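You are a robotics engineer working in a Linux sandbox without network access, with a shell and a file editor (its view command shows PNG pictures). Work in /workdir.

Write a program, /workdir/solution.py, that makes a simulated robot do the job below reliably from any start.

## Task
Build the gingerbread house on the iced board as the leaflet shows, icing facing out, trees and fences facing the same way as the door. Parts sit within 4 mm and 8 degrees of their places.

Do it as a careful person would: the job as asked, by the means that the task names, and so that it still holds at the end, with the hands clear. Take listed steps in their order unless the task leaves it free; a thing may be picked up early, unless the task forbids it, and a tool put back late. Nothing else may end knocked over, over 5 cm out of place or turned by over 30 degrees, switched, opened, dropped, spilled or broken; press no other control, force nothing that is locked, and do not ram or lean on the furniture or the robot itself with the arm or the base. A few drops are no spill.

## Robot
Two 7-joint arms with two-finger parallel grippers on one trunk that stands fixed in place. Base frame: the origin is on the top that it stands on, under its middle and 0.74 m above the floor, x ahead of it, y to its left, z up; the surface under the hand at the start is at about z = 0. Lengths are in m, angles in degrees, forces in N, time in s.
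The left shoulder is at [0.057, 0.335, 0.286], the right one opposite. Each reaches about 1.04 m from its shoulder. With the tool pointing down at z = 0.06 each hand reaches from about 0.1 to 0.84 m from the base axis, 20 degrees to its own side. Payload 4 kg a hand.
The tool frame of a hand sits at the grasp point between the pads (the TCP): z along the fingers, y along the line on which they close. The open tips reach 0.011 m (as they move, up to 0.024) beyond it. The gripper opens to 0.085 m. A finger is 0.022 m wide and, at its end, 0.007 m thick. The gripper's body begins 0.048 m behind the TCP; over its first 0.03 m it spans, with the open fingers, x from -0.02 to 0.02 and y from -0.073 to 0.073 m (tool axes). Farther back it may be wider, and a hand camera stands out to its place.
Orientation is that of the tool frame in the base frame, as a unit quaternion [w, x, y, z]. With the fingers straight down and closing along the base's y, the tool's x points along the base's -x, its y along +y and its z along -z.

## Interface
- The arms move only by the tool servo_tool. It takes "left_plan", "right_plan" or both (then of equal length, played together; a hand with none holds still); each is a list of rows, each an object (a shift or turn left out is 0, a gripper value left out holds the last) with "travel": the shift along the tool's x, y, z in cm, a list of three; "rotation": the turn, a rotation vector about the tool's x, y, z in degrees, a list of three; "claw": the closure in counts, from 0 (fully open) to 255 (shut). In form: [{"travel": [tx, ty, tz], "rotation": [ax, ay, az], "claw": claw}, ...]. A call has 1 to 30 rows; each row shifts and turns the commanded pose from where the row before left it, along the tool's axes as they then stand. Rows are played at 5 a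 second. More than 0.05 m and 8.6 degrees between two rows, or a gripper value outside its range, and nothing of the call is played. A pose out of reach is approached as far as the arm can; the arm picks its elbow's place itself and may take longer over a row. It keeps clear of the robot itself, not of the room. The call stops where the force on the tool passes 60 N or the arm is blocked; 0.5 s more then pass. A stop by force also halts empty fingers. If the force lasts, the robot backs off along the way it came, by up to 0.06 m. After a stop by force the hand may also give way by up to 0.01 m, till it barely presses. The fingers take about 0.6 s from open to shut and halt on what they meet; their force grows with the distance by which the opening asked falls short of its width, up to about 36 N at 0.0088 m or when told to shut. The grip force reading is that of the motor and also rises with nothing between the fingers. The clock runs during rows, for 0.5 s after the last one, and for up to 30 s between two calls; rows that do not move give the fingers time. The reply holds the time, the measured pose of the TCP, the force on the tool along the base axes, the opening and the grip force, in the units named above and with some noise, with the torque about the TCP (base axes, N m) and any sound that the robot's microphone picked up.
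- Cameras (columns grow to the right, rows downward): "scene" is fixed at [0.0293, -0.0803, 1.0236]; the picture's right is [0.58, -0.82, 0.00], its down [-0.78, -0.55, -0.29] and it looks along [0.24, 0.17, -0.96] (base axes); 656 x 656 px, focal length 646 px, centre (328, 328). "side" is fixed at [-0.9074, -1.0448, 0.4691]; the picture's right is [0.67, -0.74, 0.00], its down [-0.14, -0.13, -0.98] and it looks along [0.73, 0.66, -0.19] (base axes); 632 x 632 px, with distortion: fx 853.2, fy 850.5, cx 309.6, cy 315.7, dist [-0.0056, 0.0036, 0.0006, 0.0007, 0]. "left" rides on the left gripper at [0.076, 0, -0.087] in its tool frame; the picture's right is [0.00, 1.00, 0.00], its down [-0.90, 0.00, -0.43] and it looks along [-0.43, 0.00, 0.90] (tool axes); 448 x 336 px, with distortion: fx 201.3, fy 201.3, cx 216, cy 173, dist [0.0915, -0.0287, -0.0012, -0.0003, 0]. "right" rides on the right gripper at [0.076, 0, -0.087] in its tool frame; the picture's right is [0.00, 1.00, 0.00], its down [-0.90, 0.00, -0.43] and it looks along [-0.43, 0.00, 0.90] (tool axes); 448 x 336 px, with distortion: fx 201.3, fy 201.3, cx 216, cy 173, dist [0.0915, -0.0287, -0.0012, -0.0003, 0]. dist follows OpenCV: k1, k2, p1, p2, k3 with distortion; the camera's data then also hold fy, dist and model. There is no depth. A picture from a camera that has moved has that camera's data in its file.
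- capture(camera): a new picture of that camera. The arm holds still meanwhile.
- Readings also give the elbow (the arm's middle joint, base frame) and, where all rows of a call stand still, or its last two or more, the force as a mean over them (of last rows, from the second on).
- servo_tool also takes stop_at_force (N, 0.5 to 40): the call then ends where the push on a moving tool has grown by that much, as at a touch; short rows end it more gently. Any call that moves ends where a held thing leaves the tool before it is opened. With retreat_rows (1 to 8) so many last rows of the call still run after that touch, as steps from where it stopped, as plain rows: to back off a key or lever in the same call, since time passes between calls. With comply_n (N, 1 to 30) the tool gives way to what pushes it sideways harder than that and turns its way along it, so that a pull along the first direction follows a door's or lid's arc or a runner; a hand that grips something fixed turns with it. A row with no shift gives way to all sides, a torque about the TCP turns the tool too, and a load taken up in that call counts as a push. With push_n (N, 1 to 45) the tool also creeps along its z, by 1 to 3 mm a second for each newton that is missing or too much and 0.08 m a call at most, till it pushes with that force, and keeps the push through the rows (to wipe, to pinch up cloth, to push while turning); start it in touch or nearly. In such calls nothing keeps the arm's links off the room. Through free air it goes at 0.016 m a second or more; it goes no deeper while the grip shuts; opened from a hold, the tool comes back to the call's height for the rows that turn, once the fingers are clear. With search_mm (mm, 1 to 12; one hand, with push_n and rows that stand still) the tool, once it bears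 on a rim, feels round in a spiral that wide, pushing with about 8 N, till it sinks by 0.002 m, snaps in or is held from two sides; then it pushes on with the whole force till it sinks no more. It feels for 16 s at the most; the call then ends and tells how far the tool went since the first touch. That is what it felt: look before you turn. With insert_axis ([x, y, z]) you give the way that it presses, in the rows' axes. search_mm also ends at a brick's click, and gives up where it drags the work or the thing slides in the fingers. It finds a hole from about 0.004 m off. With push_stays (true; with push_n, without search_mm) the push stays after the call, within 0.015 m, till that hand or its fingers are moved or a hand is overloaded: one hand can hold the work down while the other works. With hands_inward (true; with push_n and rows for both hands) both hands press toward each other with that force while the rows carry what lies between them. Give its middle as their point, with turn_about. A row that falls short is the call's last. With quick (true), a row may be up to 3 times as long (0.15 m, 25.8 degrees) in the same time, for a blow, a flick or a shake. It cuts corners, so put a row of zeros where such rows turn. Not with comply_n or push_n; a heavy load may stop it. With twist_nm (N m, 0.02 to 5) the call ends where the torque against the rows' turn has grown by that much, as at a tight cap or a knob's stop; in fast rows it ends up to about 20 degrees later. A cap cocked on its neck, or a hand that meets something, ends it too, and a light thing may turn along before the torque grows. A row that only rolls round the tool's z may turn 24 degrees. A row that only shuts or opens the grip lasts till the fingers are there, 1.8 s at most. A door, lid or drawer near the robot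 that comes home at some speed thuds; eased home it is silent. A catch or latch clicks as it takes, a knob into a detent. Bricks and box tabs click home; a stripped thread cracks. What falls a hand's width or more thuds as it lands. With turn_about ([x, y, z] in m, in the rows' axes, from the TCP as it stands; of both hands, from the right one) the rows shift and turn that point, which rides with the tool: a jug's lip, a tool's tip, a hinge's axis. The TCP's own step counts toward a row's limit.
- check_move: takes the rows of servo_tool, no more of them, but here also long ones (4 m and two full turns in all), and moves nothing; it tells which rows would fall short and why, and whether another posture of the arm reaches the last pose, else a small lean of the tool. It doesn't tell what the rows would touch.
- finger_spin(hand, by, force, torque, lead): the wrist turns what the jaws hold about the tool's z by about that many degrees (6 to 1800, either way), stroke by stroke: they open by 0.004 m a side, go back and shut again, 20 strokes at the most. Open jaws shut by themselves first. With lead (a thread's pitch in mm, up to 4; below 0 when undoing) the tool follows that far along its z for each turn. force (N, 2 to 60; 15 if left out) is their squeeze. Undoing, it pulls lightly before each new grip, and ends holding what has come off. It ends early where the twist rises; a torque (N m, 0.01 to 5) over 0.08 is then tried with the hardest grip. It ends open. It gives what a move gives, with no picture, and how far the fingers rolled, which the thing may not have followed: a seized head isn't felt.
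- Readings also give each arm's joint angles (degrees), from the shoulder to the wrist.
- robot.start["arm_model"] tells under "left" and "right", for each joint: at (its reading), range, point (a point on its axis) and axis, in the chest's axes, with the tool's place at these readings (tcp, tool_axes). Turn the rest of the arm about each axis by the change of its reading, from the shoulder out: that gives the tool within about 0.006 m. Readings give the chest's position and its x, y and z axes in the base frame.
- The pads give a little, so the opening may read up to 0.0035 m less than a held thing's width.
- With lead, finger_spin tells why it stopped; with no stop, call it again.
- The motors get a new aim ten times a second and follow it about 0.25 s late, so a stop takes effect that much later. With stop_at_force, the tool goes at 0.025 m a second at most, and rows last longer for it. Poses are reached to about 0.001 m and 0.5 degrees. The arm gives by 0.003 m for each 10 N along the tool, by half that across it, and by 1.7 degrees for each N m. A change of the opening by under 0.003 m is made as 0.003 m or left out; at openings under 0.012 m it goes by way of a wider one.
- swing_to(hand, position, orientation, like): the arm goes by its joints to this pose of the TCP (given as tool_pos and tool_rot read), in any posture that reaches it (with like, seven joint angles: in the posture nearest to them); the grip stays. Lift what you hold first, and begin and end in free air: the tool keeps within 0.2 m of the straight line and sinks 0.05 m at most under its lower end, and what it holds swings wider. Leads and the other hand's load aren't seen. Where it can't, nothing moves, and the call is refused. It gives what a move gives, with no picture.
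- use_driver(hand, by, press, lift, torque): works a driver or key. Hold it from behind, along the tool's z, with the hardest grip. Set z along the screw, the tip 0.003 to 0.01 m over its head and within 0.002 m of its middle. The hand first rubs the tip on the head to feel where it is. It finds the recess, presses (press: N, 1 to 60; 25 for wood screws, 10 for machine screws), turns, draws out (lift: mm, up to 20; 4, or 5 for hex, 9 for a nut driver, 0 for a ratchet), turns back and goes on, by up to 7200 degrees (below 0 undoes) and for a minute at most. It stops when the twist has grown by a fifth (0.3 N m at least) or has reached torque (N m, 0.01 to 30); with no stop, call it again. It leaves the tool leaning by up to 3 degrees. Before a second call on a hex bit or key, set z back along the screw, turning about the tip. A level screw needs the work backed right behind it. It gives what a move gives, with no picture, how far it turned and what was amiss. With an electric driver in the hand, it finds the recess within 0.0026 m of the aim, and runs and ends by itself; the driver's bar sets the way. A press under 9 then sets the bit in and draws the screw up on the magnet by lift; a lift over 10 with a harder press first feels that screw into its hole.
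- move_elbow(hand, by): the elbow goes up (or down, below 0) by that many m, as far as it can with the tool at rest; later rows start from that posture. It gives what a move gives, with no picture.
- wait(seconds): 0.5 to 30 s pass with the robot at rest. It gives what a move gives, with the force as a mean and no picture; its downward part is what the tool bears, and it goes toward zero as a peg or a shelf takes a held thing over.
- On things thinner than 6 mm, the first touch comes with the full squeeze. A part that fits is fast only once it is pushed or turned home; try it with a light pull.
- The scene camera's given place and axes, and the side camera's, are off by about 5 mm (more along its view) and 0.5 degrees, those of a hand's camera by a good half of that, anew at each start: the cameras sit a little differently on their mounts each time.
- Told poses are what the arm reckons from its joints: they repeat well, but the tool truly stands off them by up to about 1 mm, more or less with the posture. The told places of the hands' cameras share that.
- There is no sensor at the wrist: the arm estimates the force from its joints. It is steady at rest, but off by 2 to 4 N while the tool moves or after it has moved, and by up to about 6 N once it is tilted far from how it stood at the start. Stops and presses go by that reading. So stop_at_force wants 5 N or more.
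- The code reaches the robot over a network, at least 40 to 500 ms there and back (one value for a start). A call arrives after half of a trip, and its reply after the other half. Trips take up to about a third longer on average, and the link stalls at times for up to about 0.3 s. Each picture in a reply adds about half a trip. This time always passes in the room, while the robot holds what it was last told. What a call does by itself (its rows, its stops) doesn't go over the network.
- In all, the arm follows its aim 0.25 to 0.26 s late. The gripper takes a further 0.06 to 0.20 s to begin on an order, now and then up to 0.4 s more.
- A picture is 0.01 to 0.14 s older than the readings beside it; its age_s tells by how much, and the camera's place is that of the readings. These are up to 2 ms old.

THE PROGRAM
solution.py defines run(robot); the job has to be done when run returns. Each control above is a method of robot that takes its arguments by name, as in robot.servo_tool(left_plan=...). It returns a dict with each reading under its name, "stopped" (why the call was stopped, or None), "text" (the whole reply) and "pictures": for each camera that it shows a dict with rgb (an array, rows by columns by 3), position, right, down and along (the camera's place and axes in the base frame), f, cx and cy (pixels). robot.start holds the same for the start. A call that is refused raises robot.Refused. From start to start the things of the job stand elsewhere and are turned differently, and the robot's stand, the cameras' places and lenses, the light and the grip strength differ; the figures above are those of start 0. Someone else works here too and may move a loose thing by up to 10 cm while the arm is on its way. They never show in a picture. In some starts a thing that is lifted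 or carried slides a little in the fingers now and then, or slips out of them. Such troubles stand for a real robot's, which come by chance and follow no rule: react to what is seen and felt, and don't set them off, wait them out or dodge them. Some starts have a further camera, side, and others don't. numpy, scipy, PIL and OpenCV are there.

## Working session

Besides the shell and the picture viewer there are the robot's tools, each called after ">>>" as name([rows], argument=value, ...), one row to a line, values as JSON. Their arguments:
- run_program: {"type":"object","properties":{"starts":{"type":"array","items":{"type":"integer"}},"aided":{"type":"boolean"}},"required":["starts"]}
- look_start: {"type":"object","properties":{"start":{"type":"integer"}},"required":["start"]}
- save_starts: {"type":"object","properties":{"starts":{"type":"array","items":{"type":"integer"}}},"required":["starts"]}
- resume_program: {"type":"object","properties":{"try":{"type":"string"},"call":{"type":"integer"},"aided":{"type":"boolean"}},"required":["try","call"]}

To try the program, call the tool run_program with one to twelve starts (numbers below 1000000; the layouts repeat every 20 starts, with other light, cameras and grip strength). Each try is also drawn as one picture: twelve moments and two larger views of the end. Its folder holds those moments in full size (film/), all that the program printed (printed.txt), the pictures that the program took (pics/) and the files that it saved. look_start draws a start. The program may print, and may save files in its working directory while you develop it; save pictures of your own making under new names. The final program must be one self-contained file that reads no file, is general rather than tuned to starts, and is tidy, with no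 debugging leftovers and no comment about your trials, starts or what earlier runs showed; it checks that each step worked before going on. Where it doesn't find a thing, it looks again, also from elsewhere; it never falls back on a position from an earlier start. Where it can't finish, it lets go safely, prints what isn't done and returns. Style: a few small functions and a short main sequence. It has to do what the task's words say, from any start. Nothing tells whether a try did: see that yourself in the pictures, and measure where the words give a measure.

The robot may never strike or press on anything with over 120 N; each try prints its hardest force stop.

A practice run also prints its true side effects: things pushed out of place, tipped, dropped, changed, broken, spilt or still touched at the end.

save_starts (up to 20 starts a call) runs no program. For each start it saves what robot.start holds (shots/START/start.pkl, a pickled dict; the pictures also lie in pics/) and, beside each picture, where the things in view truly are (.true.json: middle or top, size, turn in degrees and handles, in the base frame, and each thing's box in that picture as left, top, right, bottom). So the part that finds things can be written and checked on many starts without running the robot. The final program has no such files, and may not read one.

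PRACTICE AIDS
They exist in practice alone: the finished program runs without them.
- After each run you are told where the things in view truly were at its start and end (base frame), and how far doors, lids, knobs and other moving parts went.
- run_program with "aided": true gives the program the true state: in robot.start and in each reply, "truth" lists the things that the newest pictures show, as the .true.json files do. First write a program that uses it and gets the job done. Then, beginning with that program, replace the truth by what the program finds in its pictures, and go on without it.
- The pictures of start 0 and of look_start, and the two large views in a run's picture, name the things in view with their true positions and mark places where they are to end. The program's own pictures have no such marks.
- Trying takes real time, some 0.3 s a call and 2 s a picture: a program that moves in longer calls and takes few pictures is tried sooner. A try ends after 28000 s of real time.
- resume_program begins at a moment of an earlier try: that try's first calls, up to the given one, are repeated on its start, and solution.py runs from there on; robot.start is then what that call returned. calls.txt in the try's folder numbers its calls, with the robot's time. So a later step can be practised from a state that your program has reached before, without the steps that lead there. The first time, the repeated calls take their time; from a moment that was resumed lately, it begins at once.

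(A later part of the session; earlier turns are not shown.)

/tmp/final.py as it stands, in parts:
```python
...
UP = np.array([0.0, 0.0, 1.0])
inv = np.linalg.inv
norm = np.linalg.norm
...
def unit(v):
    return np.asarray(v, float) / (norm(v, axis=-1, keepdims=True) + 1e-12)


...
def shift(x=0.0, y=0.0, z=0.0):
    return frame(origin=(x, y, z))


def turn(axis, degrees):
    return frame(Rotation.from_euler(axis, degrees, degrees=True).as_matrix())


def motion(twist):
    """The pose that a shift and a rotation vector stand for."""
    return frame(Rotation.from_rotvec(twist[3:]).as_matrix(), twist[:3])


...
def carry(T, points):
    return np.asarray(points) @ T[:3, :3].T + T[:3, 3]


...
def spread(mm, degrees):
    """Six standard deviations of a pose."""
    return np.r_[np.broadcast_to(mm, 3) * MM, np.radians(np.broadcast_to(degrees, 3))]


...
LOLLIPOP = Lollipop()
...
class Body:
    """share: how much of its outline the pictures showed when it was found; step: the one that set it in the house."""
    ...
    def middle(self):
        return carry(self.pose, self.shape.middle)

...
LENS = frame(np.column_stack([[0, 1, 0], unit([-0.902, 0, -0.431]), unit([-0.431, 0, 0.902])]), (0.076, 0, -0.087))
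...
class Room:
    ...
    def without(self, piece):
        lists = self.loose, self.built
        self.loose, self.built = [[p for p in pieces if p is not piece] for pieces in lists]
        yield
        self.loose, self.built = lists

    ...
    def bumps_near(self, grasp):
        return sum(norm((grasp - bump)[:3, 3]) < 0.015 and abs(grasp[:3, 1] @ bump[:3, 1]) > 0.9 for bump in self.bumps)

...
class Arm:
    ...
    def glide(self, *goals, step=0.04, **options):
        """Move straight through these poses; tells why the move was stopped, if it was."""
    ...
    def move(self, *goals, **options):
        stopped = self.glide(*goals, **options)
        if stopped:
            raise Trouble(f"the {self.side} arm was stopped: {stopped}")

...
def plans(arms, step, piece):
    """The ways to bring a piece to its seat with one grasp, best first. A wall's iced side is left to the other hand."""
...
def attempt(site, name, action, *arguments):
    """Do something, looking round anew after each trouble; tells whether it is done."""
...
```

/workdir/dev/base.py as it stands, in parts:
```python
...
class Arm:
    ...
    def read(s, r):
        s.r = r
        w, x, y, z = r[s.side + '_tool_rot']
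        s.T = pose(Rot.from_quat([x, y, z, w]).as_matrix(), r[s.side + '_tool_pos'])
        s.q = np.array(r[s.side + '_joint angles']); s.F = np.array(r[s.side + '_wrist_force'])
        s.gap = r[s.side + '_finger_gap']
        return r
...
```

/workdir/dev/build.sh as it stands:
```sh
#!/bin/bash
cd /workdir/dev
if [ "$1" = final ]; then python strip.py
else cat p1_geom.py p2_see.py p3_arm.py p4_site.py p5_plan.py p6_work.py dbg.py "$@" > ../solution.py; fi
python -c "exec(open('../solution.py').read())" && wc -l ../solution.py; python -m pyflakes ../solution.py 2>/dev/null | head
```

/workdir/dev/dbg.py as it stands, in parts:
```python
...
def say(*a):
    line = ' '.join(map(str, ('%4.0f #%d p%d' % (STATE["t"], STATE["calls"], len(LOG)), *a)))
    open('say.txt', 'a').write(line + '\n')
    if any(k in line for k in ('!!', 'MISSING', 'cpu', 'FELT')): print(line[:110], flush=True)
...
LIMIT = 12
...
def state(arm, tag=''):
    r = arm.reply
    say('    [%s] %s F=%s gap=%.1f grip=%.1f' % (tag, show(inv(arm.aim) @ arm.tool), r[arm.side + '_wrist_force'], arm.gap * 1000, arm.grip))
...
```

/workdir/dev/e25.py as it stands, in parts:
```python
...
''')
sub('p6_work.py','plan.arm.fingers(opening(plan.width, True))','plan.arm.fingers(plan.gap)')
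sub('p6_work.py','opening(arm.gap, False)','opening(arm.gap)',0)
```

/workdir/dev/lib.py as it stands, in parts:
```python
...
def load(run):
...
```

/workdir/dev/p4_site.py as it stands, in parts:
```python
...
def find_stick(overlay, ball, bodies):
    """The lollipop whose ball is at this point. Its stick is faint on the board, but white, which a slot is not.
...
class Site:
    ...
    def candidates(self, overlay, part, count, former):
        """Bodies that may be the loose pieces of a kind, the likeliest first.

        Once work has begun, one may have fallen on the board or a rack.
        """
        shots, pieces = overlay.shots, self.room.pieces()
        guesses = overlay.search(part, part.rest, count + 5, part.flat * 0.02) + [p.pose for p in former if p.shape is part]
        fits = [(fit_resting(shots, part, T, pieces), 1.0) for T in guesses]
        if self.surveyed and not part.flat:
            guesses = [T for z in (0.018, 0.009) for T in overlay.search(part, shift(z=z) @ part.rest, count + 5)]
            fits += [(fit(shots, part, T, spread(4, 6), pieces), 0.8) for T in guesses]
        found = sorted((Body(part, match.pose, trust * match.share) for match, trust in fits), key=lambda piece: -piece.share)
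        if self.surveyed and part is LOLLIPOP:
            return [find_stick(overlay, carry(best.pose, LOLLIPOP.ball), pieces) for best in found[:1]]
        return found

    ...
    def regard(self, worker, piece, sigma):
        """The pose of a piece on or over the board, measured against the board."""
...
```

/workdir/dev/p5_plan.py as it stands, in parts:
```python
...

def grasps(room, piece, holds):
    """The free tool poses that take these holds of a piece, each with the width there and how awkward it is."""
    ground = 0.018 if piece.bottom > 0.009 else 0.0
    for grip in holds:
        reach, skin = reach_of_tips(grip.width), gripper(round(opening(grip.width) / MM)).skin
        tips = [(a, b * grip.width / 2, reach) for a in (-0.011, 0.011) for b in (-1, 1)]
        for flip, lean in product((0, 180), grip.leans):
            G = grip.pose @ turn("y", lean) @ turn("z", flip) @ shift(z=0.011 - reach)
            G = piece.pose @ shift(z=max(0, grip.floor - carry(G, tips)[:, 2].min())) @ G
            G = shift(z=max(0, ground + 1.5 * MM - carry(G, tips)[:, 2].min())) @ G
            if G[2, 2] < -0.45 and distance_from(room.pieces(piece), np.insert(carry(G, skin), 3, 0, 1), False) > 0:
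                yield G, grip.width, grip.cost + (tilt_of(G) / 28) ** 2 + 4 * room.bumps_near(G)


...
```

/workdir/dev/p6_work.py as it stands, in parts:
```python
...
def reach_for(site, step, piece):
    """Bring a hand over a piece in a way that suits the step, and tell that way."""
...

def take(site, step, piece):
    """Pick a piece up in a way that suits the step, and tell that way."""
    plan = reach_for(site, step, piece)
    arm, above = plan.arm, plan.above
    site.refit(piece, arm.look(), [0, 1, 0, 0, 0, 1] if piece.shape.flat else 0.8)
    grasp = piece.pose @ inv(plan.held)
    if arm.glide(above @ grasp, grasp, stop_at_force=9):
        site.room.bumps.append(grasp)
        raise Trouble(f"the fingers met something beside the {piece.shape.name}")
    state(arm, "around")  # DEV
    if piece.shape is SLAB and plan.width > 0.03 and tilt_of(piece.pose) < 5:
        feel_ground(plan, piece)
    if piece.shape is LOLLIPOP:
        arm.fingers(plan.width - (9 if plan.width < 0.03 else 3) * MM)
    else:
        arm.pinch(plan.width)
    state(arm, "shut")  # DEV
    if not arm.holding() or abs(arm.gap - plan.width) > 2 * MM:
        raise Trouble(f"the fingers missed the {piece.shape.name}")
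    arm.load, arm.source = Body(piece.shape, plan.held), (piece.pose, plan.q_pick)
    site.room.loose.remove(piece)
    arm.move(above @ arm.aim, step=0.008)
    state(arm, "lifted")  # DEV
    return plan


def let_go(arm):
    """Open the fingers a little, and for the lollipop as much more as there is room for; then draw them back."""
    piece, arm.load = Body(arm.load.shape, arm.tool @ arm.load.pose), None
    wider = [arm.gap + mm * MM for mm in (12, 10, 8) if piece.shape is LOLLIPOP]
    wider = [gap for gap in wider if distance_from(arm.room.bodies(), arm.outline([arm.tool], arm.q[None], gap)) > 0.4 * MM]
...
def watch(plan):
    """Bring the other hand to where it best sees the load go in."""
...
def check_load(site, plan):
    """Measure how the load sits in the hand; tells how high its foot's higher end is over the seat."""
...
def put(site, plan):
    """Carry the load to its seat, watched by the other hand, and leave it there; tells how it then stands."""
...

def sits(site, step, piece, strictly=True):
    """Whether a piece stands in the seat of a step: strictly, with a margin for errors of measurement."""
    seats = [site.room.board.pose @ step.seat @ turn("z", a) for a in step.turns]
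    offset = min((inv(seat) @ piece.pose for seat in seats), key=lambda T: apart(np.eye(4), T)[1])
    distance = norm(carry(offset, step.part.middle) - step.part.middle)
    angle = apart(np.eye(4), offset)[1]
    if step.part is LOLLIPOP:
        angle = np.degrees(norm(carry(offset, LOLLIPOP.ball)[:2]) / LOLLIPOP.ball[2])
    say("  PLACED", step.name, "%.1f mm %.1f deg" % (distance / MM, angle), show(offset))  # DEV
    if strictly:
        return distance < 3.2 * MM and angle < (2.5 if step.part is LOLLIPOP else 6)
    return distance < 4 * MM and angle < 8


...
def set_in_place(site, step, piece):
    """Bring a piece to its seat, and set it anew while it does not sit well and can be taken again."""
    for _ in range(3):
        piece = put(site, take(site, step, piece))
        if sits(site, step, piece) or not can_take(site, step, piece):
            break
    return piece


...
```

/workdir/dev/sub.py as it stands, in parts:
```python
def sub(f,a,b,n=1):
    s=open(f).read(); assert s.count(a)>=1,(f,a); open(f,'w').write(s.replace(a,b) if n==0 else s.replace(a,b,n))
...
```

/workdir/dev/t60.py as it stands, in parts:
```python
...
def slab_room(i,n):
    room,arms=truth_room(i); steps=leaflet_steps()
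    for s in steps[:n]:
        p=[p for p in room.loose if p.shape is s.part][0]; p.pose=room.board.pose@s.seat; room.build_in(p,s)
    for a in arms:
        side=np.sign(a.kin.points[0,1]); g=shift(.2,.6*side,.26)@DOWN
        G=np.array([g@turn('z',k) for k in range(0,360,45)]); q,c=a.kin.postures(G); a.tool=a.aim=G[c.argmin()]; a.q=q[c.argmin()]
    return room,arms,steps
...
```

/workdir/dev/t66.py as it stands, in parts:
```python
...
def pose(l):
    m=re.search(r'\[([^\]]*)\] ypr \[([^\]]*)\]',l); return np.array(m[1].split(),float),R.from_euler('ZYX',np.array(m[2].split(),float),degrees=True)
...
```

```bash
cd /workdir/dev; cat sub.py; cat t63.py; echo ----; cat t60.py; echo ----; cat t65.py; echo ----; cat lib.py
```

```text
def sub(f,a,b,n=1):
    s=open(f).read(); assert s.count(a)>=1,(f,a); open(f,'w').write(s.replace(a,b) if n==0 else s.replace(a,b,n))
def cut(f,a,b,new):
    s=open(f).read(); i=s.index(a); j=s.index(b,i) if b else len(s); open(f,'w').write(s[:i]+new+s[j:])
exec(open('t60.py').read().split('\nif __name__')[0])
import inspect
if sys.argv[1]=='new':
    src=open('p1_geom.py').read(); i=src.index('@lru_cache(None)\ndef gripper'); j=src.index('@dataclass(eq=False)\nclass Body')
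    exec(src[i:j].replace('(y + 26, z - 49), (y + 13, z - 40)','(y + 30, z - 47), (y + 13, z - 22)'))
for i in range(20):
    room,arms,steps=slab_room(i,0); out=[]
    for s in steps:
        seat=(room.board.pose@s.seat)[:3,3]
        p=min((p for p in room.loose if p.shape is s.part and p.door==s.door),key=lambda p:norm(p.middle-seat))
        pl=next(plans(arms,s,p),None)
        if pl is None: out.append('NONE')
        else:
            G=inv(pl.held)
            out.append('%s%.1f%s'%(pl.arm.side[0],pl.cost,'N'*bool(pl.gap<opening(pl.width,.016)-1e-4))+('(%.0f)'%((pl.seat@G)[0,3]*1000) if s.name=='right fence' else ''))
        p.pose=room.board.pose@s.seat; room.build_in(p,s)
    print(i,' '.join(out),flush=True)
----
exec(open('tl.py').read().split("if __name__")[0])
def slab_room(i,n):
    room,arms=truth_room(i); steps=leaflet_steps()
    for s in steps[:n]:
        p=[p for p in room.loose if p.shape is s.part][0]; p.pose=room.board.pose@s.seat; room.build_in(p,s)
    for a in arms:
        side=np.sign(a.kin.points[0,1]); g=shift(.2,.6*side,.26)@DOWN
        G=np.array([g@turn('z',k) for k in range(0,360,45)]); q,c=a.kin.postures(G); a.tool=a.aim=G[c.argmin()]; a.q=q[c.argmin()]
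    return room,arms,steps
if __name__=='__main__':
    room,arms,steps=slab_room(1,4)
    sl=sorted([p for p in room.loose if p.shape is SLAB],key=lambda p:p.pose[1,3]); print([show(p.pose) for p in sl],show(room.board.pose))
    s=sl[0]; s.pose[:2,3]=.125,.008
    for G,w,c in []:
        out=[]
        for arm in arms:
            q,st=arm.kin.postures(G[None])
            if not np.isfinite(st[0]): out.append('unreach'); continue
            balls=arm.outline([G],q,opening(w,.016))
            out.append('%.0f/%.0f/%.0f/%.0f'%(1000*distance_from(room.pieces(s),balls,False),1000*distance_from([room.board],balls),1000*distance_from(room.fixed,balls,False),1000*arm.off_itself([G],q)))
        print('%.0f'%(w*1000),'tilt %.0f'%tilt_of(G),G[:3,2].round(2),G[:3,0].round(1),out)
    _w=work_out;_c=can_carry; stat={}
    def work_out(p,pc):
        r=_w(p,pc); stat[('w',r)]=stat.get(('w',r),0)+1; return r
    def can_carry(p,pc):
        r=_c(p,pc); stat[('c',r)]=stat.get(('c',r),0)+1; return r
    for st in steps[4:6]: print(st.name,[next(plans(arms,st,p),None) is not None for p in sl],stat)
    t=time.time(); print([c for c,_ in islice(detours(arms,steps[4],s),1)],stat,time.time()-t)
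----
exec(open('t60.py').read().split('\nif __name__')[0])
room,arms,steps=slab_room(1,9); lol=[p for p in room.loose if p.shape is LOLLIPOP][0]
lol.pose=shift(z=.018)@truth_pose(dict(name='red lollipop',centre=[.181,-.166,.026],yaw=75))
B=inv(room.board.pose); print('ball',carry(B@lol.pose,LOLLIPOP.ball)*1000,'tip',(B@lol.pose)[:3,3]*1000)
for G,w,c in grasps(room,lol,LOLLIPOP.holds+LOLLIPOP.makeshifts):
    out=[]
    for arm in arms:
        q,s=arm.kin.postures(G[None])
        if not np.isfinite(s[0]): out.append('unreach'); continue
        balls=arm.outline([G],q,opening(w,.007))
        out.append('%.1f/%.1f/%.1f'%(1000*distance_from(room.pieces(lol),balls,False),1000*distance_from([room.board],balls),1000*min(distance_from(room.fixed,balls),arm.off_itself([G],q))))
    print('%.0f'%(w*1000),'tilt %.0f'%tilt_of(G),(B@G)[:3,3]*1000,(B@G)[:3,2].round(2),out,lift_for(room,lol,G,w) is not None)
t=time.time(); print([c for c,_ in islice(detours(arms,steps[9],lol),2)],time.time()-t)
----
import pickle,json,time,sys,glob
exec(''.join(open('/workdir/dev/'+f).read() for f in ('p1_geom.py','p2_see.py','p3_arm.py','p5_plan.py')))
from mont import mont
np.set_printoptions(precision=2,suppress=True,linewidth=200)
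def heard(a): pass
def keep(s,t): return s
def show(T): return '%s ypr %s'%(T[:3,3]*1000,Rotation.from_matrix(T[:3,:3]).as_euler('ZYX',degrees=True))
def draw(shot,items,sc=3,crop=None,mask=None):
    im=cv2.resize(shot.rgb.astype(np.uint8),None,fx=sc,fy=sc,interpolation=cv2.INTER_CUBIC)
    for shape,T in items:
        p=shot.pixels(shape.rim(carry(inv(T),shot.pose[:3,3]))[0],T)
        for q in (p+.5)*sc-.5: cv2.circle(im,tuple(int(round(a*4)) for a in q),3,(0,255,255),-1,cv2.LINE_AA,2)
    if mask is not None:
        m=cv2.resize(mask,None,fx=sc,fy=sc,interpolation=cv2.INTER_NEAREST); im[cv2.Canny(m*255,50,100)>0]=(255,0,255)
    if crop:
        c=(shot.pixels(items[0][0].middle,items[0][1])*sc).astype(int); c=np.clip(c,crop,np.array(im.shape[1::-1])-crop); im=im[c[1]-crop:c[1]+crop,c[0]-crop:c[0]+crop]
    return im
def truth(i):
    seen={}
    for f in glob.glob(f'/workdir/shots/{i%20}/pics/*.true.json'):
        for t in json.load(open(f))['things']: seen[(t['name'],tuple(t['centre']))]=t
    return list(seen.values())
PARTS={'door gable':GABLE,'window gable':GABLE,'gingerbread wall':WALL,'biscuit tree':TREE,'biscuit fence':FENCE,'roof slab':SLAB,'biscuit chimney':CHIMNEY,'red lollipop':LOLLIPOP}
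def truth_pose(t):
    p=PARTS[t['name']]; yaw=t['yaw']+(90 if p is SLAB else 0)
    if p is LOLLIPOP: return shift(*t['centre'][:2])@turn('z',yaw+LOLLI_YAW)@shift(*-carry(p.rest,p.middle)*[1,1,0])@p.rest
    return shift(*t['centre'][:2])@turn('z',yaw)@p.rest
LOLLI_YAW=270
class Fake:
    def __init__(s,i): s.start=pickle.load(open(f'/workdir/shots/{i}/start.pkl','rb'))
def truth_room(i):
    room=Room(); rb=Fake(i); arms=[Arm(rb,s,room) for s in ('left','right')]; arms[0].other,arms[1].other=arms[::-1]
    pts=[np.array([[5,5,5.]])]
    for t in truth(i):
        if t['name']=='gingerbread leaflet':
            leaf=shift(*t['centre'][:2])@turn('z',t['yaw']+90)@shift(x=-.0965)
            room.fixed+=[Body(LEAFLET,leaf),Body(WINDOW_WALL,leaf)]; room.unseen=Body(UNSEEN,leaf)
        elif t['name']=='iced board': room.board=Body(BOARD,shift(*t['centre'][:2],.018)@turn('z',t['yaw']))
        elif t['name'] in PARTS:
            b=Body(PARTS[t['name']],truth_pose(t)); b.door=t['name']=='door gable'; room.loose.append(b)
        else:
            sz=np.array(t['size'])+[.012,.012,.012]; g=np.stack(np.meshgrid(*[np.arange(-a/2,a/2,d) for a,d in zip(sz,(.006,.006,.012))]),-1).reshape(-1,3)
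            pts.append(carry(shift(*t['centre'])@turn('z',t['yaw']),g))
    if not room.unseen:
        leaf=shift(room.board.pose[0,3]+.14,room.board.pose[1,3]); room.fixed+=[Body(LEAFLET,leaf),Body(WINDOW_WALL,leaf)]; room.unseen=Body(UNSEEN,leaf)
    room.clutter=cKDTree(np.concatenate(pts))
    return room,arms
exec(open('/workdir/dev/p4_site.py').read())
def say(*a): print(*a)
def unbody(b): return Body(gripper(b[0]) if isinstance(b[0],int) else globals()[b[0]],b[1])
def load(run):
    D=pickle.load(open(glob.glob(f'/workdir/runs/{run}/log.pkl')[0],'rb')); cams={}
    for k,(m,w) in D['cams'].items(): cams[k]=Camera(spread(3,.4)); cams[k].mount,cams[k].white=m,w
    S=[]
    for d in D['shots']:
        P=d['told']; s=Shot(dict(right=P[:3,0],down=P[:3,1],along=P[:3,2],position=P[:3,3],rgb=cv2.imdecode(d['png'],1),f=d['focal'][0],fy=d['focal'][1],cx=d['centre'][0],cy=d['centre'][1],dist=d['dist']),cams[d['tag']],[unbody(b) for b in d['hands']],d['balls'])
        s.room=[unbody(b) for b in d['room']]; s.tag=d['tag']; S.append(s)
    for f in D['fits']:
        for k,n in zip(f['shots'],f['nudges']): S[k].nudge=n
        f['part']=globals()[f['part']]; f['pieces']=[unbody(b) for b in f['pieces']]; f['S']=[S[k] for k in f['shots']]
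    return D,S
def fitpics(f,sc=4,crop=300,mask=True):
    return [draw(s,[(f['part'],f['pose']),(BOARD,f['board'])],sc,crop,s.hiding(f['part'],f['pose'],f['pieces']) if mask else None) for s in f['S']]
def log_room(run,p):
    D,S=load(run); i=int(run.split('start')[1]); room=Room(); rb=Fake(i%20); arms=[Arm(rb,s,room) for s in ('left','right')]; arms[0].other,arms[1].other=arms[::-1]
    room.fixed=[unbody(b) for b in D['fixed']]; room.post=room.fixed[0]; room.unseen=Body(UNSEEN,room.fixed[1].pose); room.board=Body(BOARD,D['board']); room.clutter=cKDTree(D['clutter'])
    for b in S[p-1].room: (room.built if abs(carry(inv(room.board.pose),b.middle)[:2]).max()<.1 else room.loose).append(b)
    return room,arms,D,S
def state_room(run,n):
    d=pickle.load(open(f'/workdir/runs/{run}/state{n}.pkl','rb'))
    class R: start=d['start']; Refused=KeyError
    site=Site(R); r=site.room
    r.loose,r.built,more,(r.board,r.unseen)=[[unbody(b) for b in d[k]] for k in ("loose","built","fixed","two")]
    r.fixed+=more; r.clutter=cKDTree(d["clutter"])
    for b,s in zip(r.built,leaflet_steps()): b.step=s
    return site
def pose_arm(arm,hand,q):
    arm.tool=arm.aim=hand[1]; arm.gap=hand[0]*MM; arm.q=arm.kin.solve(arm.tool[None],[q])[0][0]
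```

```bash
cd /workdir/dev; python - <<'E'
from sub import *
f='p6_work.py'
sub(f,'''def take(site, step, piece):
    """Pick a piece up in a way that suits the step, and tell that way."""
    plan = reach_for(site, step, piece)
    arm, above = plan.arm, plan.above
''','''def close_on(site, step, piece):
    """Grip a piece in a way that suits the step, and tell that way."""
    plan = reach_for(site, step, piece)
    arm = plan.arm
''')
sub(f,"if arm.glide(above @ grasp, grasp, stop_at_force=9):","if arm.glide(plan.above @ grasp, grasp, stop_at_force=9):")
sub(f,'''    site.room.loose.remove(piece)
    arm.move(above @ arm.aim, step=0.008)
    state(arm, "lifted")  # DEV
    return plan
''','''    site.room.loose.remove(piece)
    return plan


def take(site, step, piece):
    plan = close_on(site, step, piece)
    plan.arm.move(plan.above @ plan.arm.aim, step=0.008)
    state(plan.arm, "lifted")  # DEV
    return plan
''')
sub(f,'''def sits(site, step, piece, strictly=True):''','''def stands_in_hole(site, step, piece):
    """Whether this is the lollipop, with its ball where it can only stay while the stick is in the hole."""
    offset = carry(inv(site.room.board.pose @ step.seat) @ piece.pose, LOLLIPOP.ball) - LOLLIPOP.ball
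    return piece.shape is LOLLIPOP and norm(offset) < 0.01


def set_upright(site, step, piece):
    """Stand the lollipop up by its ball without drawing it out of its hole; tells how it then stands."""
    plan = close_on(site, step, piece)
    arm = plan.arm
    try:
        watch(plan)
        for _ in range(2):
            check_load(site, plan)
            foot = (site.room.board.pose @ step.seat)[:3, 3]
            stick = carry(arm.tool @ arm.load.pose, LOLLIPOP.ball) - foot
            righting = motion(np.r_[(LOLLIPOP.ball[2] - norm(stick)) * UP, np.cross(unit(stick), UP)])
            arm.glide(shift(*foot) @ righting @ shift(*-foot) @ arm.aim, step=0.002, stop_at_force=7)
            state(arm, "righted by %s" % (stick * 1000))  # DEV
    finally:
        piece = let_go(arm)
    piece.pose = site.regard(arm, piece, spread(2, 3))
    return piece


def sits(site, step, piece, strictly=True):''')
sub(f,'''        piece = put(site, take(site, step, piece))
        if sits''','''        if stands_in_hole(site, step, piece):
            piece = set_upright(site, step, piece)
        else:
            piece = put(site, take(site, step, piece))
        if sits''')
sub('p4_site.py','''        if self.surveyed and part is LOLLIPOP:
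            return [find_stick(overlay, carry(best.pose, LOLLIPOP.ball), pieces) for best in found[:1]]
''','''        if self.surveyed and part is LOLLIPOP and found and found[0].middle[2] < 0.035:
            return [find_stick(overlay, carry(found[0].pose, LOLLIPOP.ball), pieces)]
''')
E
cat > t67.py <<'E'
exec(open('t60.py').read().split('\nif __name__')[0])
def endon(held):
    return np.degrees(np.arccos(held[:3,2]@unit(LENS[:3,3]-carry(held,LOLLIPOP.ball))))
for i in range(20):
    room,arms,steps=slab_room(i,9); lol=[p for p in room.loose if p.shape is LOLLIPOP][0]
    out=['%s%.1f/%.0f'%(p.arm.side[0],p.cost,endon(p.held)) for p in islice(plans(arms,steps[9],lol),4)]
    with room.without(lol):
        o2=[]
        for a in range(0,180,45):
            p=next(plans(arms,steps[9],Body(LOLLIPOP,room.board.pose@steps[9].seat@turn('z',a))),None)
            o2.append(p and '%s%.1f/%.0f'%(p.arm.side[0],p.cost,endon(p.held)))
    print(i,out,'in hole',o2,flush=True)
E
time python t67.py
```

```text
0 ['r4.9/97', 'r5.4/18', 'r5.5/90', 'r5.6/10'] in hole [None, 'r12.4/75', 'l10.5/21', 'l10.9/21']
1 [] in hole [None, 'l14.2/75', 'l10.1/53', None]
2 [] in hole [None, None, 'l10.1/53', None]
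3 ['r5.6/97', 'r6.3/97', 'r7.9/25', 'l8.3/82'] in hole [None, 'r12.5/75', 'l10.2/53', 'l10.8/21']
4 [] in hole [None, 'r12.8/1', 'l10.1/21', 'l10.8/21']
5 ['r4.5/97', 'r5.1/97', 'r5.2/90', 'r5.2/82'] in hole [None, 'r12.6/75', 'l10.1/21', 'l10.8/21']
6 ['r5.9/97', 'r6.5/97', 'r6.7/97', 'r6.7/25'] in hole [None, 'r12.6/1', 'l10.1/53', 'l10.8/53']
7 ['r5.2/82', 'r5.2/10', 'r5.4/3', 'r5.7/82'] in hole [None, 'r12.4/75', 'r10.6/53', 'l10.9/53']
8 [] in hole [None, 'r13.9/75', 'l10.1/21', 'l10.8/53']
9 ['r5.7/90', 'r5.8/90', 'r5.8/97', 'r5.9/97'] in hole [None, 'r13.8/75', 'l10.1/53', 'l10.8/53']
Still running in the background as job /tmp/bash_jobs.1000/76ea45436bf5 (pid 12906).
```

```bash
kill -- -$(cat /tmp/bash_jobs.1000/76ea45436bf5/pid); cd /workdir/dev; python - <<'E'
from sub import *
f='p5_plan.py'
sub(f,'''def grasps(room, piece, holds):''','''def hides_stick(piece, grasp):
    """Whether this is the lollipop, and the camera of a hand at this pose has its stick behind its ball."""
    return piece.shape is LOLLIPOP and unit((inv(piece.pose) @ grasp @ LENS)[:3, 3] - LOLLIPOP.ball)[2] > 0.87


def grasps(room, piece, holds):''')
sub(f,"4 * room.bumps_near(G)","4 * room.bumps_near(G) + 4 * hides_stick(piece, G)")
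E
ls ../runs/070_start121 ../runs/070_start141; grep -n "STEP" ../runs/070_start121/say.txt ../runs/070_start141/say.txt ../runs/070_start138/say.txt | grep -i "lolli\|fence"; grep -A70 "STEP lollipop" ../runs/070_start121/say.txt | cut -c1-200 | grep -v "board \|\[felt\|face" | head -80
```

```text
../runs/070_start121:
calls.txt
film
film.png
log.pkl
pics
printed.txt
say.txt
solution.py
state1.pkl
state10.pkl
state11.pkl
state2.pkl
state3.pkl
state4.pkl
state5.pkl
state6.pkl
state7.pkl
state8.pkl
state9.pkl

../runs/070_start141:
calls.txt
film
film.png
log.pkl
pics
printed.txt
say.txt
solution.py
state1.pkl
state10.pkl
state11.pkl
state2.pkl
state3.pkl
state4.pkl
state5.pkl
state6.pkl
state7.pkl
state8.pkl
state9.pkl
../runs/070_start121/say.txt:351: 904 #526 p123 STEP lollipop
../runs/070_start121/say.txt:416:1156 #626 p148 STEP left fence
../runs/070_start121/say.txt:538:1299 #754 p202 STEP right fence
../runs/070_start141/say.txt:345: 920 #506 p123 STEP lollipop
../runs/070_start141/say.txt:383:1115 #572 p137 STEP left fence
../runs/070_start141/say.txt:417:1203 #619 p149 STEP right fence
../runs/070_start138/say.txt:345: 863 #502 p123 STEP lollipop
../runs/070_start138/say.txt:377: 960 #542 p135 STEP left fence
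../runs/070_start138/say.txt:410:1056 #583 p147 STEP right fence
 904 #526 p123 STEP lollipop
 926 #535 p124   refit lollipop [ 0.1 -0.1 -0.5] ypr [-0.  -0.  -0.1] 66/66 
 926 #535 p124   PLACED lollipop 264.0 mm 252.6 deg [-184.8  211.3   -2.3] ypr [ 8.6 82.2  3.8]
 926 #535 p124   plan right cost 1.3 tilt 10 [-57.3   0.   12.8] ypr [180. -88.   0.] [  28.   34.   36.  122.  -23.   40. -135.] [ 76.  35.   2. 111.   3.  24. -16.]
 962 #540 p125   refit lollipop [-0.3  0.2  0.2] ypr [0. 0. 0.] 66/66 
 964 #541 p125     [around] [0.5 0.9 0.3] ypr [-0.2  0.1 -0.1] F=[0.2, -0.3, 1.7] gap=37.4 grip=0.1
 966 #542 p125     [shut] [ 0.2 -0.   0.2] ypr [-0.2  0.1 -0.2] F=[2.0, 0.1, 1.0] gap=21.7 grip=29.4
 967 #543 p125     [lifted] [ 0.2 -0.  -0.1] ypr [-0.2  0.1 -0.1] F=[0.3, 0.9, -1.4] gap=21.7 grip=29.0
 982 #549 p125     [open] [-0.2  0.3  0.6] ypr [0.1 0.1 0.1] F=[0.6, -0.1, 3.0] gap=33.9 grip=0.0
1005 #558 p126   refit lollipop [ 0.2  0.  -0.3] ypr [-0.   0.  -0.1] 66/66 
1005 #558 p126   plan left cost 8.9 tilt 44 [31.7 -0.  61.1] ypr [180. -38. 180.] [-27.  53. -44. 142. -27.  15. 139.] [ 99.  32.   8. 123.  92.  24.  44.]
1038 #563 p127   refit lollipop [-0.1  0.3  0.3] ypr [ 0.   0.  -0.1] 66/66 
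1040 #564 p127     [around] [0.6 1.  0.1] ypr [0.1 0.1 0.1] F=[0.3, 0.6, 0.0] gap=37.4 grip=0.1
1042 #565 p127     [shut] [0.7 1.1 0.1] ypr [0.1 0.1 0.1] F=[0.3, 0.6, 0.1] gap=21.7 grip=29.2
1043 #566 p127     [lifted] [ 0.2  0.7 -0.2] ypr [0.1 0.1 0.1] F=[-0.6, 0.3, -1.6] gap=21.7 grip=29.0
1056 #570 p127     [entry] [0.1 0.2 0. ] ypr [ 0.1  0.1 -0. ] F=[1.0, -0.9, 0.6] gap=21.7 grip=28.7
1063 #573 p127   watch [ 0.02 -0.15  0.11] [ -69.   41.  -60.  134.  -21.   50. -117.]
1063 #575 p129   regard lollipop [ 2.2 -0.5  0.9] ypr [ 0.  -0.4 -0.9] 66/91 
1063 #575 p129     at [ 1.9 -0.5 40.7] ypr [-0.1 -0.3 -0.8] F [1.0, -0.9, 0.6] grip 28.7
1065 #578 p131   slid? 61/93 61/93 [-0.5 -0.3 -0. ] ypr [ 0.   0.2 -0.2]
1065 #578 p131   regard lollipop [-0.5 -0.3 -0. ] ypr [ 0.   0.2 -0.2] 61/93 
1065 #578 p131     at [-0.8  0.6 17.8] ypr [ 0.1  0.1 -0.1] F [-0.5, -0.1, 0.3] grip 28.8
1069 #582 p131     [poised] [-0.   0.7 -0.1] ypr [-0.2  0.1 -0. ] F=[-0.2, 0.5, 0.6] gap=21.7 grip=29.1
1071 #583 p131     [in] [ 0.4  0.1 -0.3] ypr [-0.2  0.1 -0. ] F=[0.7, 0.6, 0.9] gap=21.7 grip=29.3
1071 #585 p133   regard lollipop [-0.1 -0.2  0.3] ypr [ 0.  -0.1  0. ] 61/71 
1071 #585 p133     at [-0.2  0.2  8. ] ypr [ 0.2  0.  -0.1] F [0.7, 0.6, 0.9] grip 29.3
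1072 #586 p133     [seated] [ 0.   0.1 -0. ] ypr [-0.2  0.1 -0. ] F=[0.4, 0.2, 1.6] gap=21.7 grip=28.9
1072 #588 p135   regard lollipop [-0.2 -0.2  0.1] ypr [ 0.   0.3 -0.3] 47/55 
1072 #588 p135     at [-0.1  0.1  0.2] ypr [ 0.2  0.3 -0.4] F [0.4, 0.2, 1.6] grip 28.9
1073 #589 p135     [open] [ 0.1  0.2 -0.1] ypr [-0.2  0.1 -0. ] F=[0.5, 0.2, 1.6] gap=33.9 grip=0.1
1077 #592 p137   regard lollipop [-0.6 -0.2 -0.1] ypr [-0.1 -3.3  1.5] 76/86 
1077 #592 p137   PLACED lollipop 2.3 mm 3.6 deg [-0.4 -0.   0.1] ypr [ 0.2 -3.   1.1]
1077 #592 p137   plan left cost 11.5 tilt 26 [-22.3   0.   65.1] ypr [  0. -23. 180.] [102.  31.  20. 113.  24.  20. -64.] [ 98.  34.  15. 106.  22.  31. -76.]
1122 #599 p138   refit lollipop [ 0.2 -0.2 -0.1] ypr [-0.  -0.2  0.1] 25/29 
1125 #600 p138     [around] [ 0.1 -0.1 -0. ] ypr [0.1 0.1 0.1] F=[-0.3, -0.5, 0.8] gap=28.7 grip=0.0
1126 #601 p138     [shut] [ 0.1 -0.1 -0.1] ypr [0.1 0.1 0.1] F=[-0.1, -0.5, 0.9] gap=21.7 grip=29.2
1128 #602 p138     [lifted] [ 0.1  0.  -0.1] ypr [-0.   0.1 -0.1] F=[1.3, -0.7, -0.7] gap=21.7 grip=29.3
1132 #605 p138     [entry] [ 0.3 -0.6 -0.1] ypr [ 0.1  0.  -0.1] F=[0.7, -0.6, 1.4] gap=21.7 grip=28.6
1143 #607 p138   watch [ 0.13 -0.01  0.1 ] [ 17.  36.   8. 111. -12.  76. 100.]
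1143 #609 p140   regard lollipop [ 1.1  0.4 -1. ] ypr [-0.  -1.5  0.5] 26/36 
1143 #609 p140     at [ 1.   1.  39.2] ypr [-0.2 -1.5  0.4] F [0.7, -0.6, 1.4] grip 28.6
1145 #612 p142   regard lollipop [-0.2  0.5 -0.4] ypr [-0.  -0.1  0.7] 19/24 
1145 #612 p142     at [ 0.4  0.8 17.5] ypr [-0.2 -0.2  0.7] F [0.1, 0.1, 1.1] grip 29.1
1149 #616 p142     [poised] [ 0.1 -0.6  0.2] ypr [0.2 0.2 0.1] F=[-0.2, 0.3, 0.5] gap=21.7 grip=28.5
1150 #617 p142     [in] [-0.  -0.7  0.3] ypr [0.2 0.2 0.1] F=[-0.4, 0.5, 1.3] gap=21.7 grip=29.0
1150 #619 p144   regard lollipop [-0.1  0.3 -0.3] ypr [-0.   0.1  0.4] 16/20 
1150 #619 p144     at [0.  0.9 7.7] ypr [-0.2 -0.1  0.6] F [-0.4, 0.5, 1.3] grip 29.0
1151 #620 p144     [seated] [ 0.2 -0.2  0. ] ypr [0.2 0.2 0.1] F=[-0.4, 0.2, 1.3] gap=21.7 grip=29.2
1151 #622 p146   regard lollipop [-0.3  0.4 -0.6] ypr [-0.   0.1  0.5] 16/18 
1151 #622 p146     at [-0.   1.  -0.1] ypr [-0.2 -0.   1.1] F [-0.4, 0.2, 1.3] grip 29.2
1153 #623 p146     [open] [ 0.2 -0.3  0. ] ypr [0.2 0.2 0.1] F=[-0.4, 0.2, 1.4] gap=33.9 grip=0.0
1156 #626 p148   regard lollipop [-1.   1.8 -1.2] ypr [-0.   0.7  2.2] 31/32 
1156 #626 p148   PLACED lollipop 1.7 mm 0.6 deg [-1.   2.8 -1.2] ypr [-0.3  0.7  3.3]
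1156 #626 p148   PLACED lollipop 1.7 mm 0.6 deg [-1.   2.8 -1.2] ypr [-0.3  0.7  3.3]
1156 #626 p148   TRUE 
1156 #626 p148 STEP left fence
1181 #634 p149   refit fence [ 0.  -0.5 -0. ] ypr [-0.  0.  0.] 48/54 
1181 #634 p149   PLACED left fence 277.4 mm 3.4 deg [265.3  81.3  -0.1] ypr [ 3.4 -0.1 -0. ]
1181 #634 p149   plan left cost 10.0 tilt 8 [-16.6   0.   44.9] ypr [  0.  -8. 180.] [75. 62.  1. 45. -2. 65. 10.] [ 79.  32.   0. 108.  -1.  37.  11.]
1209 #643 p150   refit fence [-0.9 -0.1  0. ] ypr [ 0.9  0.  -0. ] 49/67 
```

```bash
cd /workdir/dev; cat > r.py <<'E'
RESUME = '/workdir/runs/070_start121/state9.pkl'; LIMIT = 1
PUSH = [(4, 0), (0, 4), (-3, -3)]
def let_go(arm, let_go=let_go):
    at = carry(inv(arm.room.board.pose) @ arm.tool @ arm.load.pose, LOLLIPOP.ball)
    if arm.load.shape is LOLLIPOP and at[2] > 0.03 and PUSH:
        x, y = PUSH.pop(0); foot = (arm.tool @ arm.load.pose)[:3, 3] + 0.004 * UP
        arm.glide(shift(*foot) @ motion(np.r_[0, 0, 0, -y / 53, x / 53, 0]) @ shift(*-foot) @ arm.aim, step=0.002, stop_at_force=7)
        state(arm, "PUSHED")
    return let_go(arm)
def build(site, steps):
    attempt(site, "l", carry_out, steps[0])
    for k in range(3):
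        piece = site.room.built.pop(); site.room.loose.append(piece)
        say("AGAIN")
        if k == 2:
            site.up_to_date = False; PUSH.clear()
            attempt(site, "l", carry_out, steps[0])
        else:
            attempt(site, "l", carry_out, steps[0], piece)
E
./build.sh r.py
```

```text
2127 ../solution.py
```

>>> resume_program(try="070_start121", call=526)

```text
start 121: the program ran to its end; ended at 2165 s after 545 calls; force stops 0; side effects: none; picture: runs/073_start121/film.png
truly, at the start (base frame, m): iced board middle [0.239, -0.138, 0.009], turned -88.0 degrees; door gable middle [0.371, 0.052, 0.059], turned -94.0 degrees; window gable middle [0.381, 0.192, 0.059], turned -94.0 degrees; gingerbread wall middle [0.321, 0.196, 0.038], turned -94.0 degrees; biscuit tree middle [0.289, -0.318, 0.041], turned -85.0 degrees; biscuit fence middle [0.232, -0.352, 0.025], turned -85.0 degrees; gingerbread wall middle [0.311, 0.056, 0.038], turned -94.0 degrees; biscuit tree middle [0.296, -0.394, 0.041], turned -85.0 degrees; biscuit fence middle [0.241, -0.451, 0.025], turned -85.0 degrees; red lollipop middle [0.393, -0.328, 0.008], turned -69.0 degrees; roof slab middle [0.056, 0.182, 0.012], turned -15.0 degrees; roof slab middle [0.184, 0.031, 0.012], turned -77.0 degrees; biscuit chimney middle [0.404, -0.4, 0.019], turned -86.0 degrees; gingerbread leaflet middle [0.529, -0.13, 0.133], turned -90.0 degrees; chilled dough log middle [0.315, -0.55, 0.04], turned -90.0 degrees; press leaflet middle [0.529, -0.77, 0.133], turned -90.0 degrees
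truly, at the end (base frame, m): iced board middle [0.239, -0.138, 0.009], turned -88.0 degrees; door gable middle [0.229, -0.138, 0.059], turned -88.0 degrees; window gable middle [0.319, -0.135, 0.059], turned 92.0 degrees; gingerbread wall middle [0.275, -0.178, 0.038], turned 2.0 degrees; biscuit tree middle [0.185, -0.074, 0.041], turned -88.0 degrees; biscuit fence middle [0.232, -0.352, 0.025], turned -85.0 degrees; gingerbread wall middle [0.272, -0.095, 0.038], turned -178.0 degrees; biscuit tree middle [0.189, -0.205, 0.041], turned -88.0 degrees; biscuit fence middle [0.241, -0.451, 0.025], turned -85.0 degrees; red lollipop middle [0.189, -0.163, 0.04], turned 46.0 degrees; roof slab middle [0.276, -0.171, 0.098], turned 92.0 degrees; roof slab middle [0.273, -0.102, 0.098], turned -88.0 degrees; biscuit chimney middle [0.274, -0.137, 0.128], turned -88.0 degrees; piston rod middle [0.175, -0.64, 0.05], turned -90.0 degrees; star disc middle [0.175, -0.568, 0.033], turned -90.0 degrees; clear barrel middle [0.315, -0.64, 0.05], turned -90.0 degrees
l: no hand can take the lollipop
l: no hand can take the lollipop
l: no hand can take the lollipop
l: no hand can take the lollipop
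l: no hand can take the lollipop
l: no hand can take the lollipop
l: no hand can take the tree
l: no hand can take the tree
l: no hand can take the tree
l: no hand can take the tree
l: no hand can take the tree
l: no hand can take the tree
2165 #1071 p195 cpu 468
The house is built.
```

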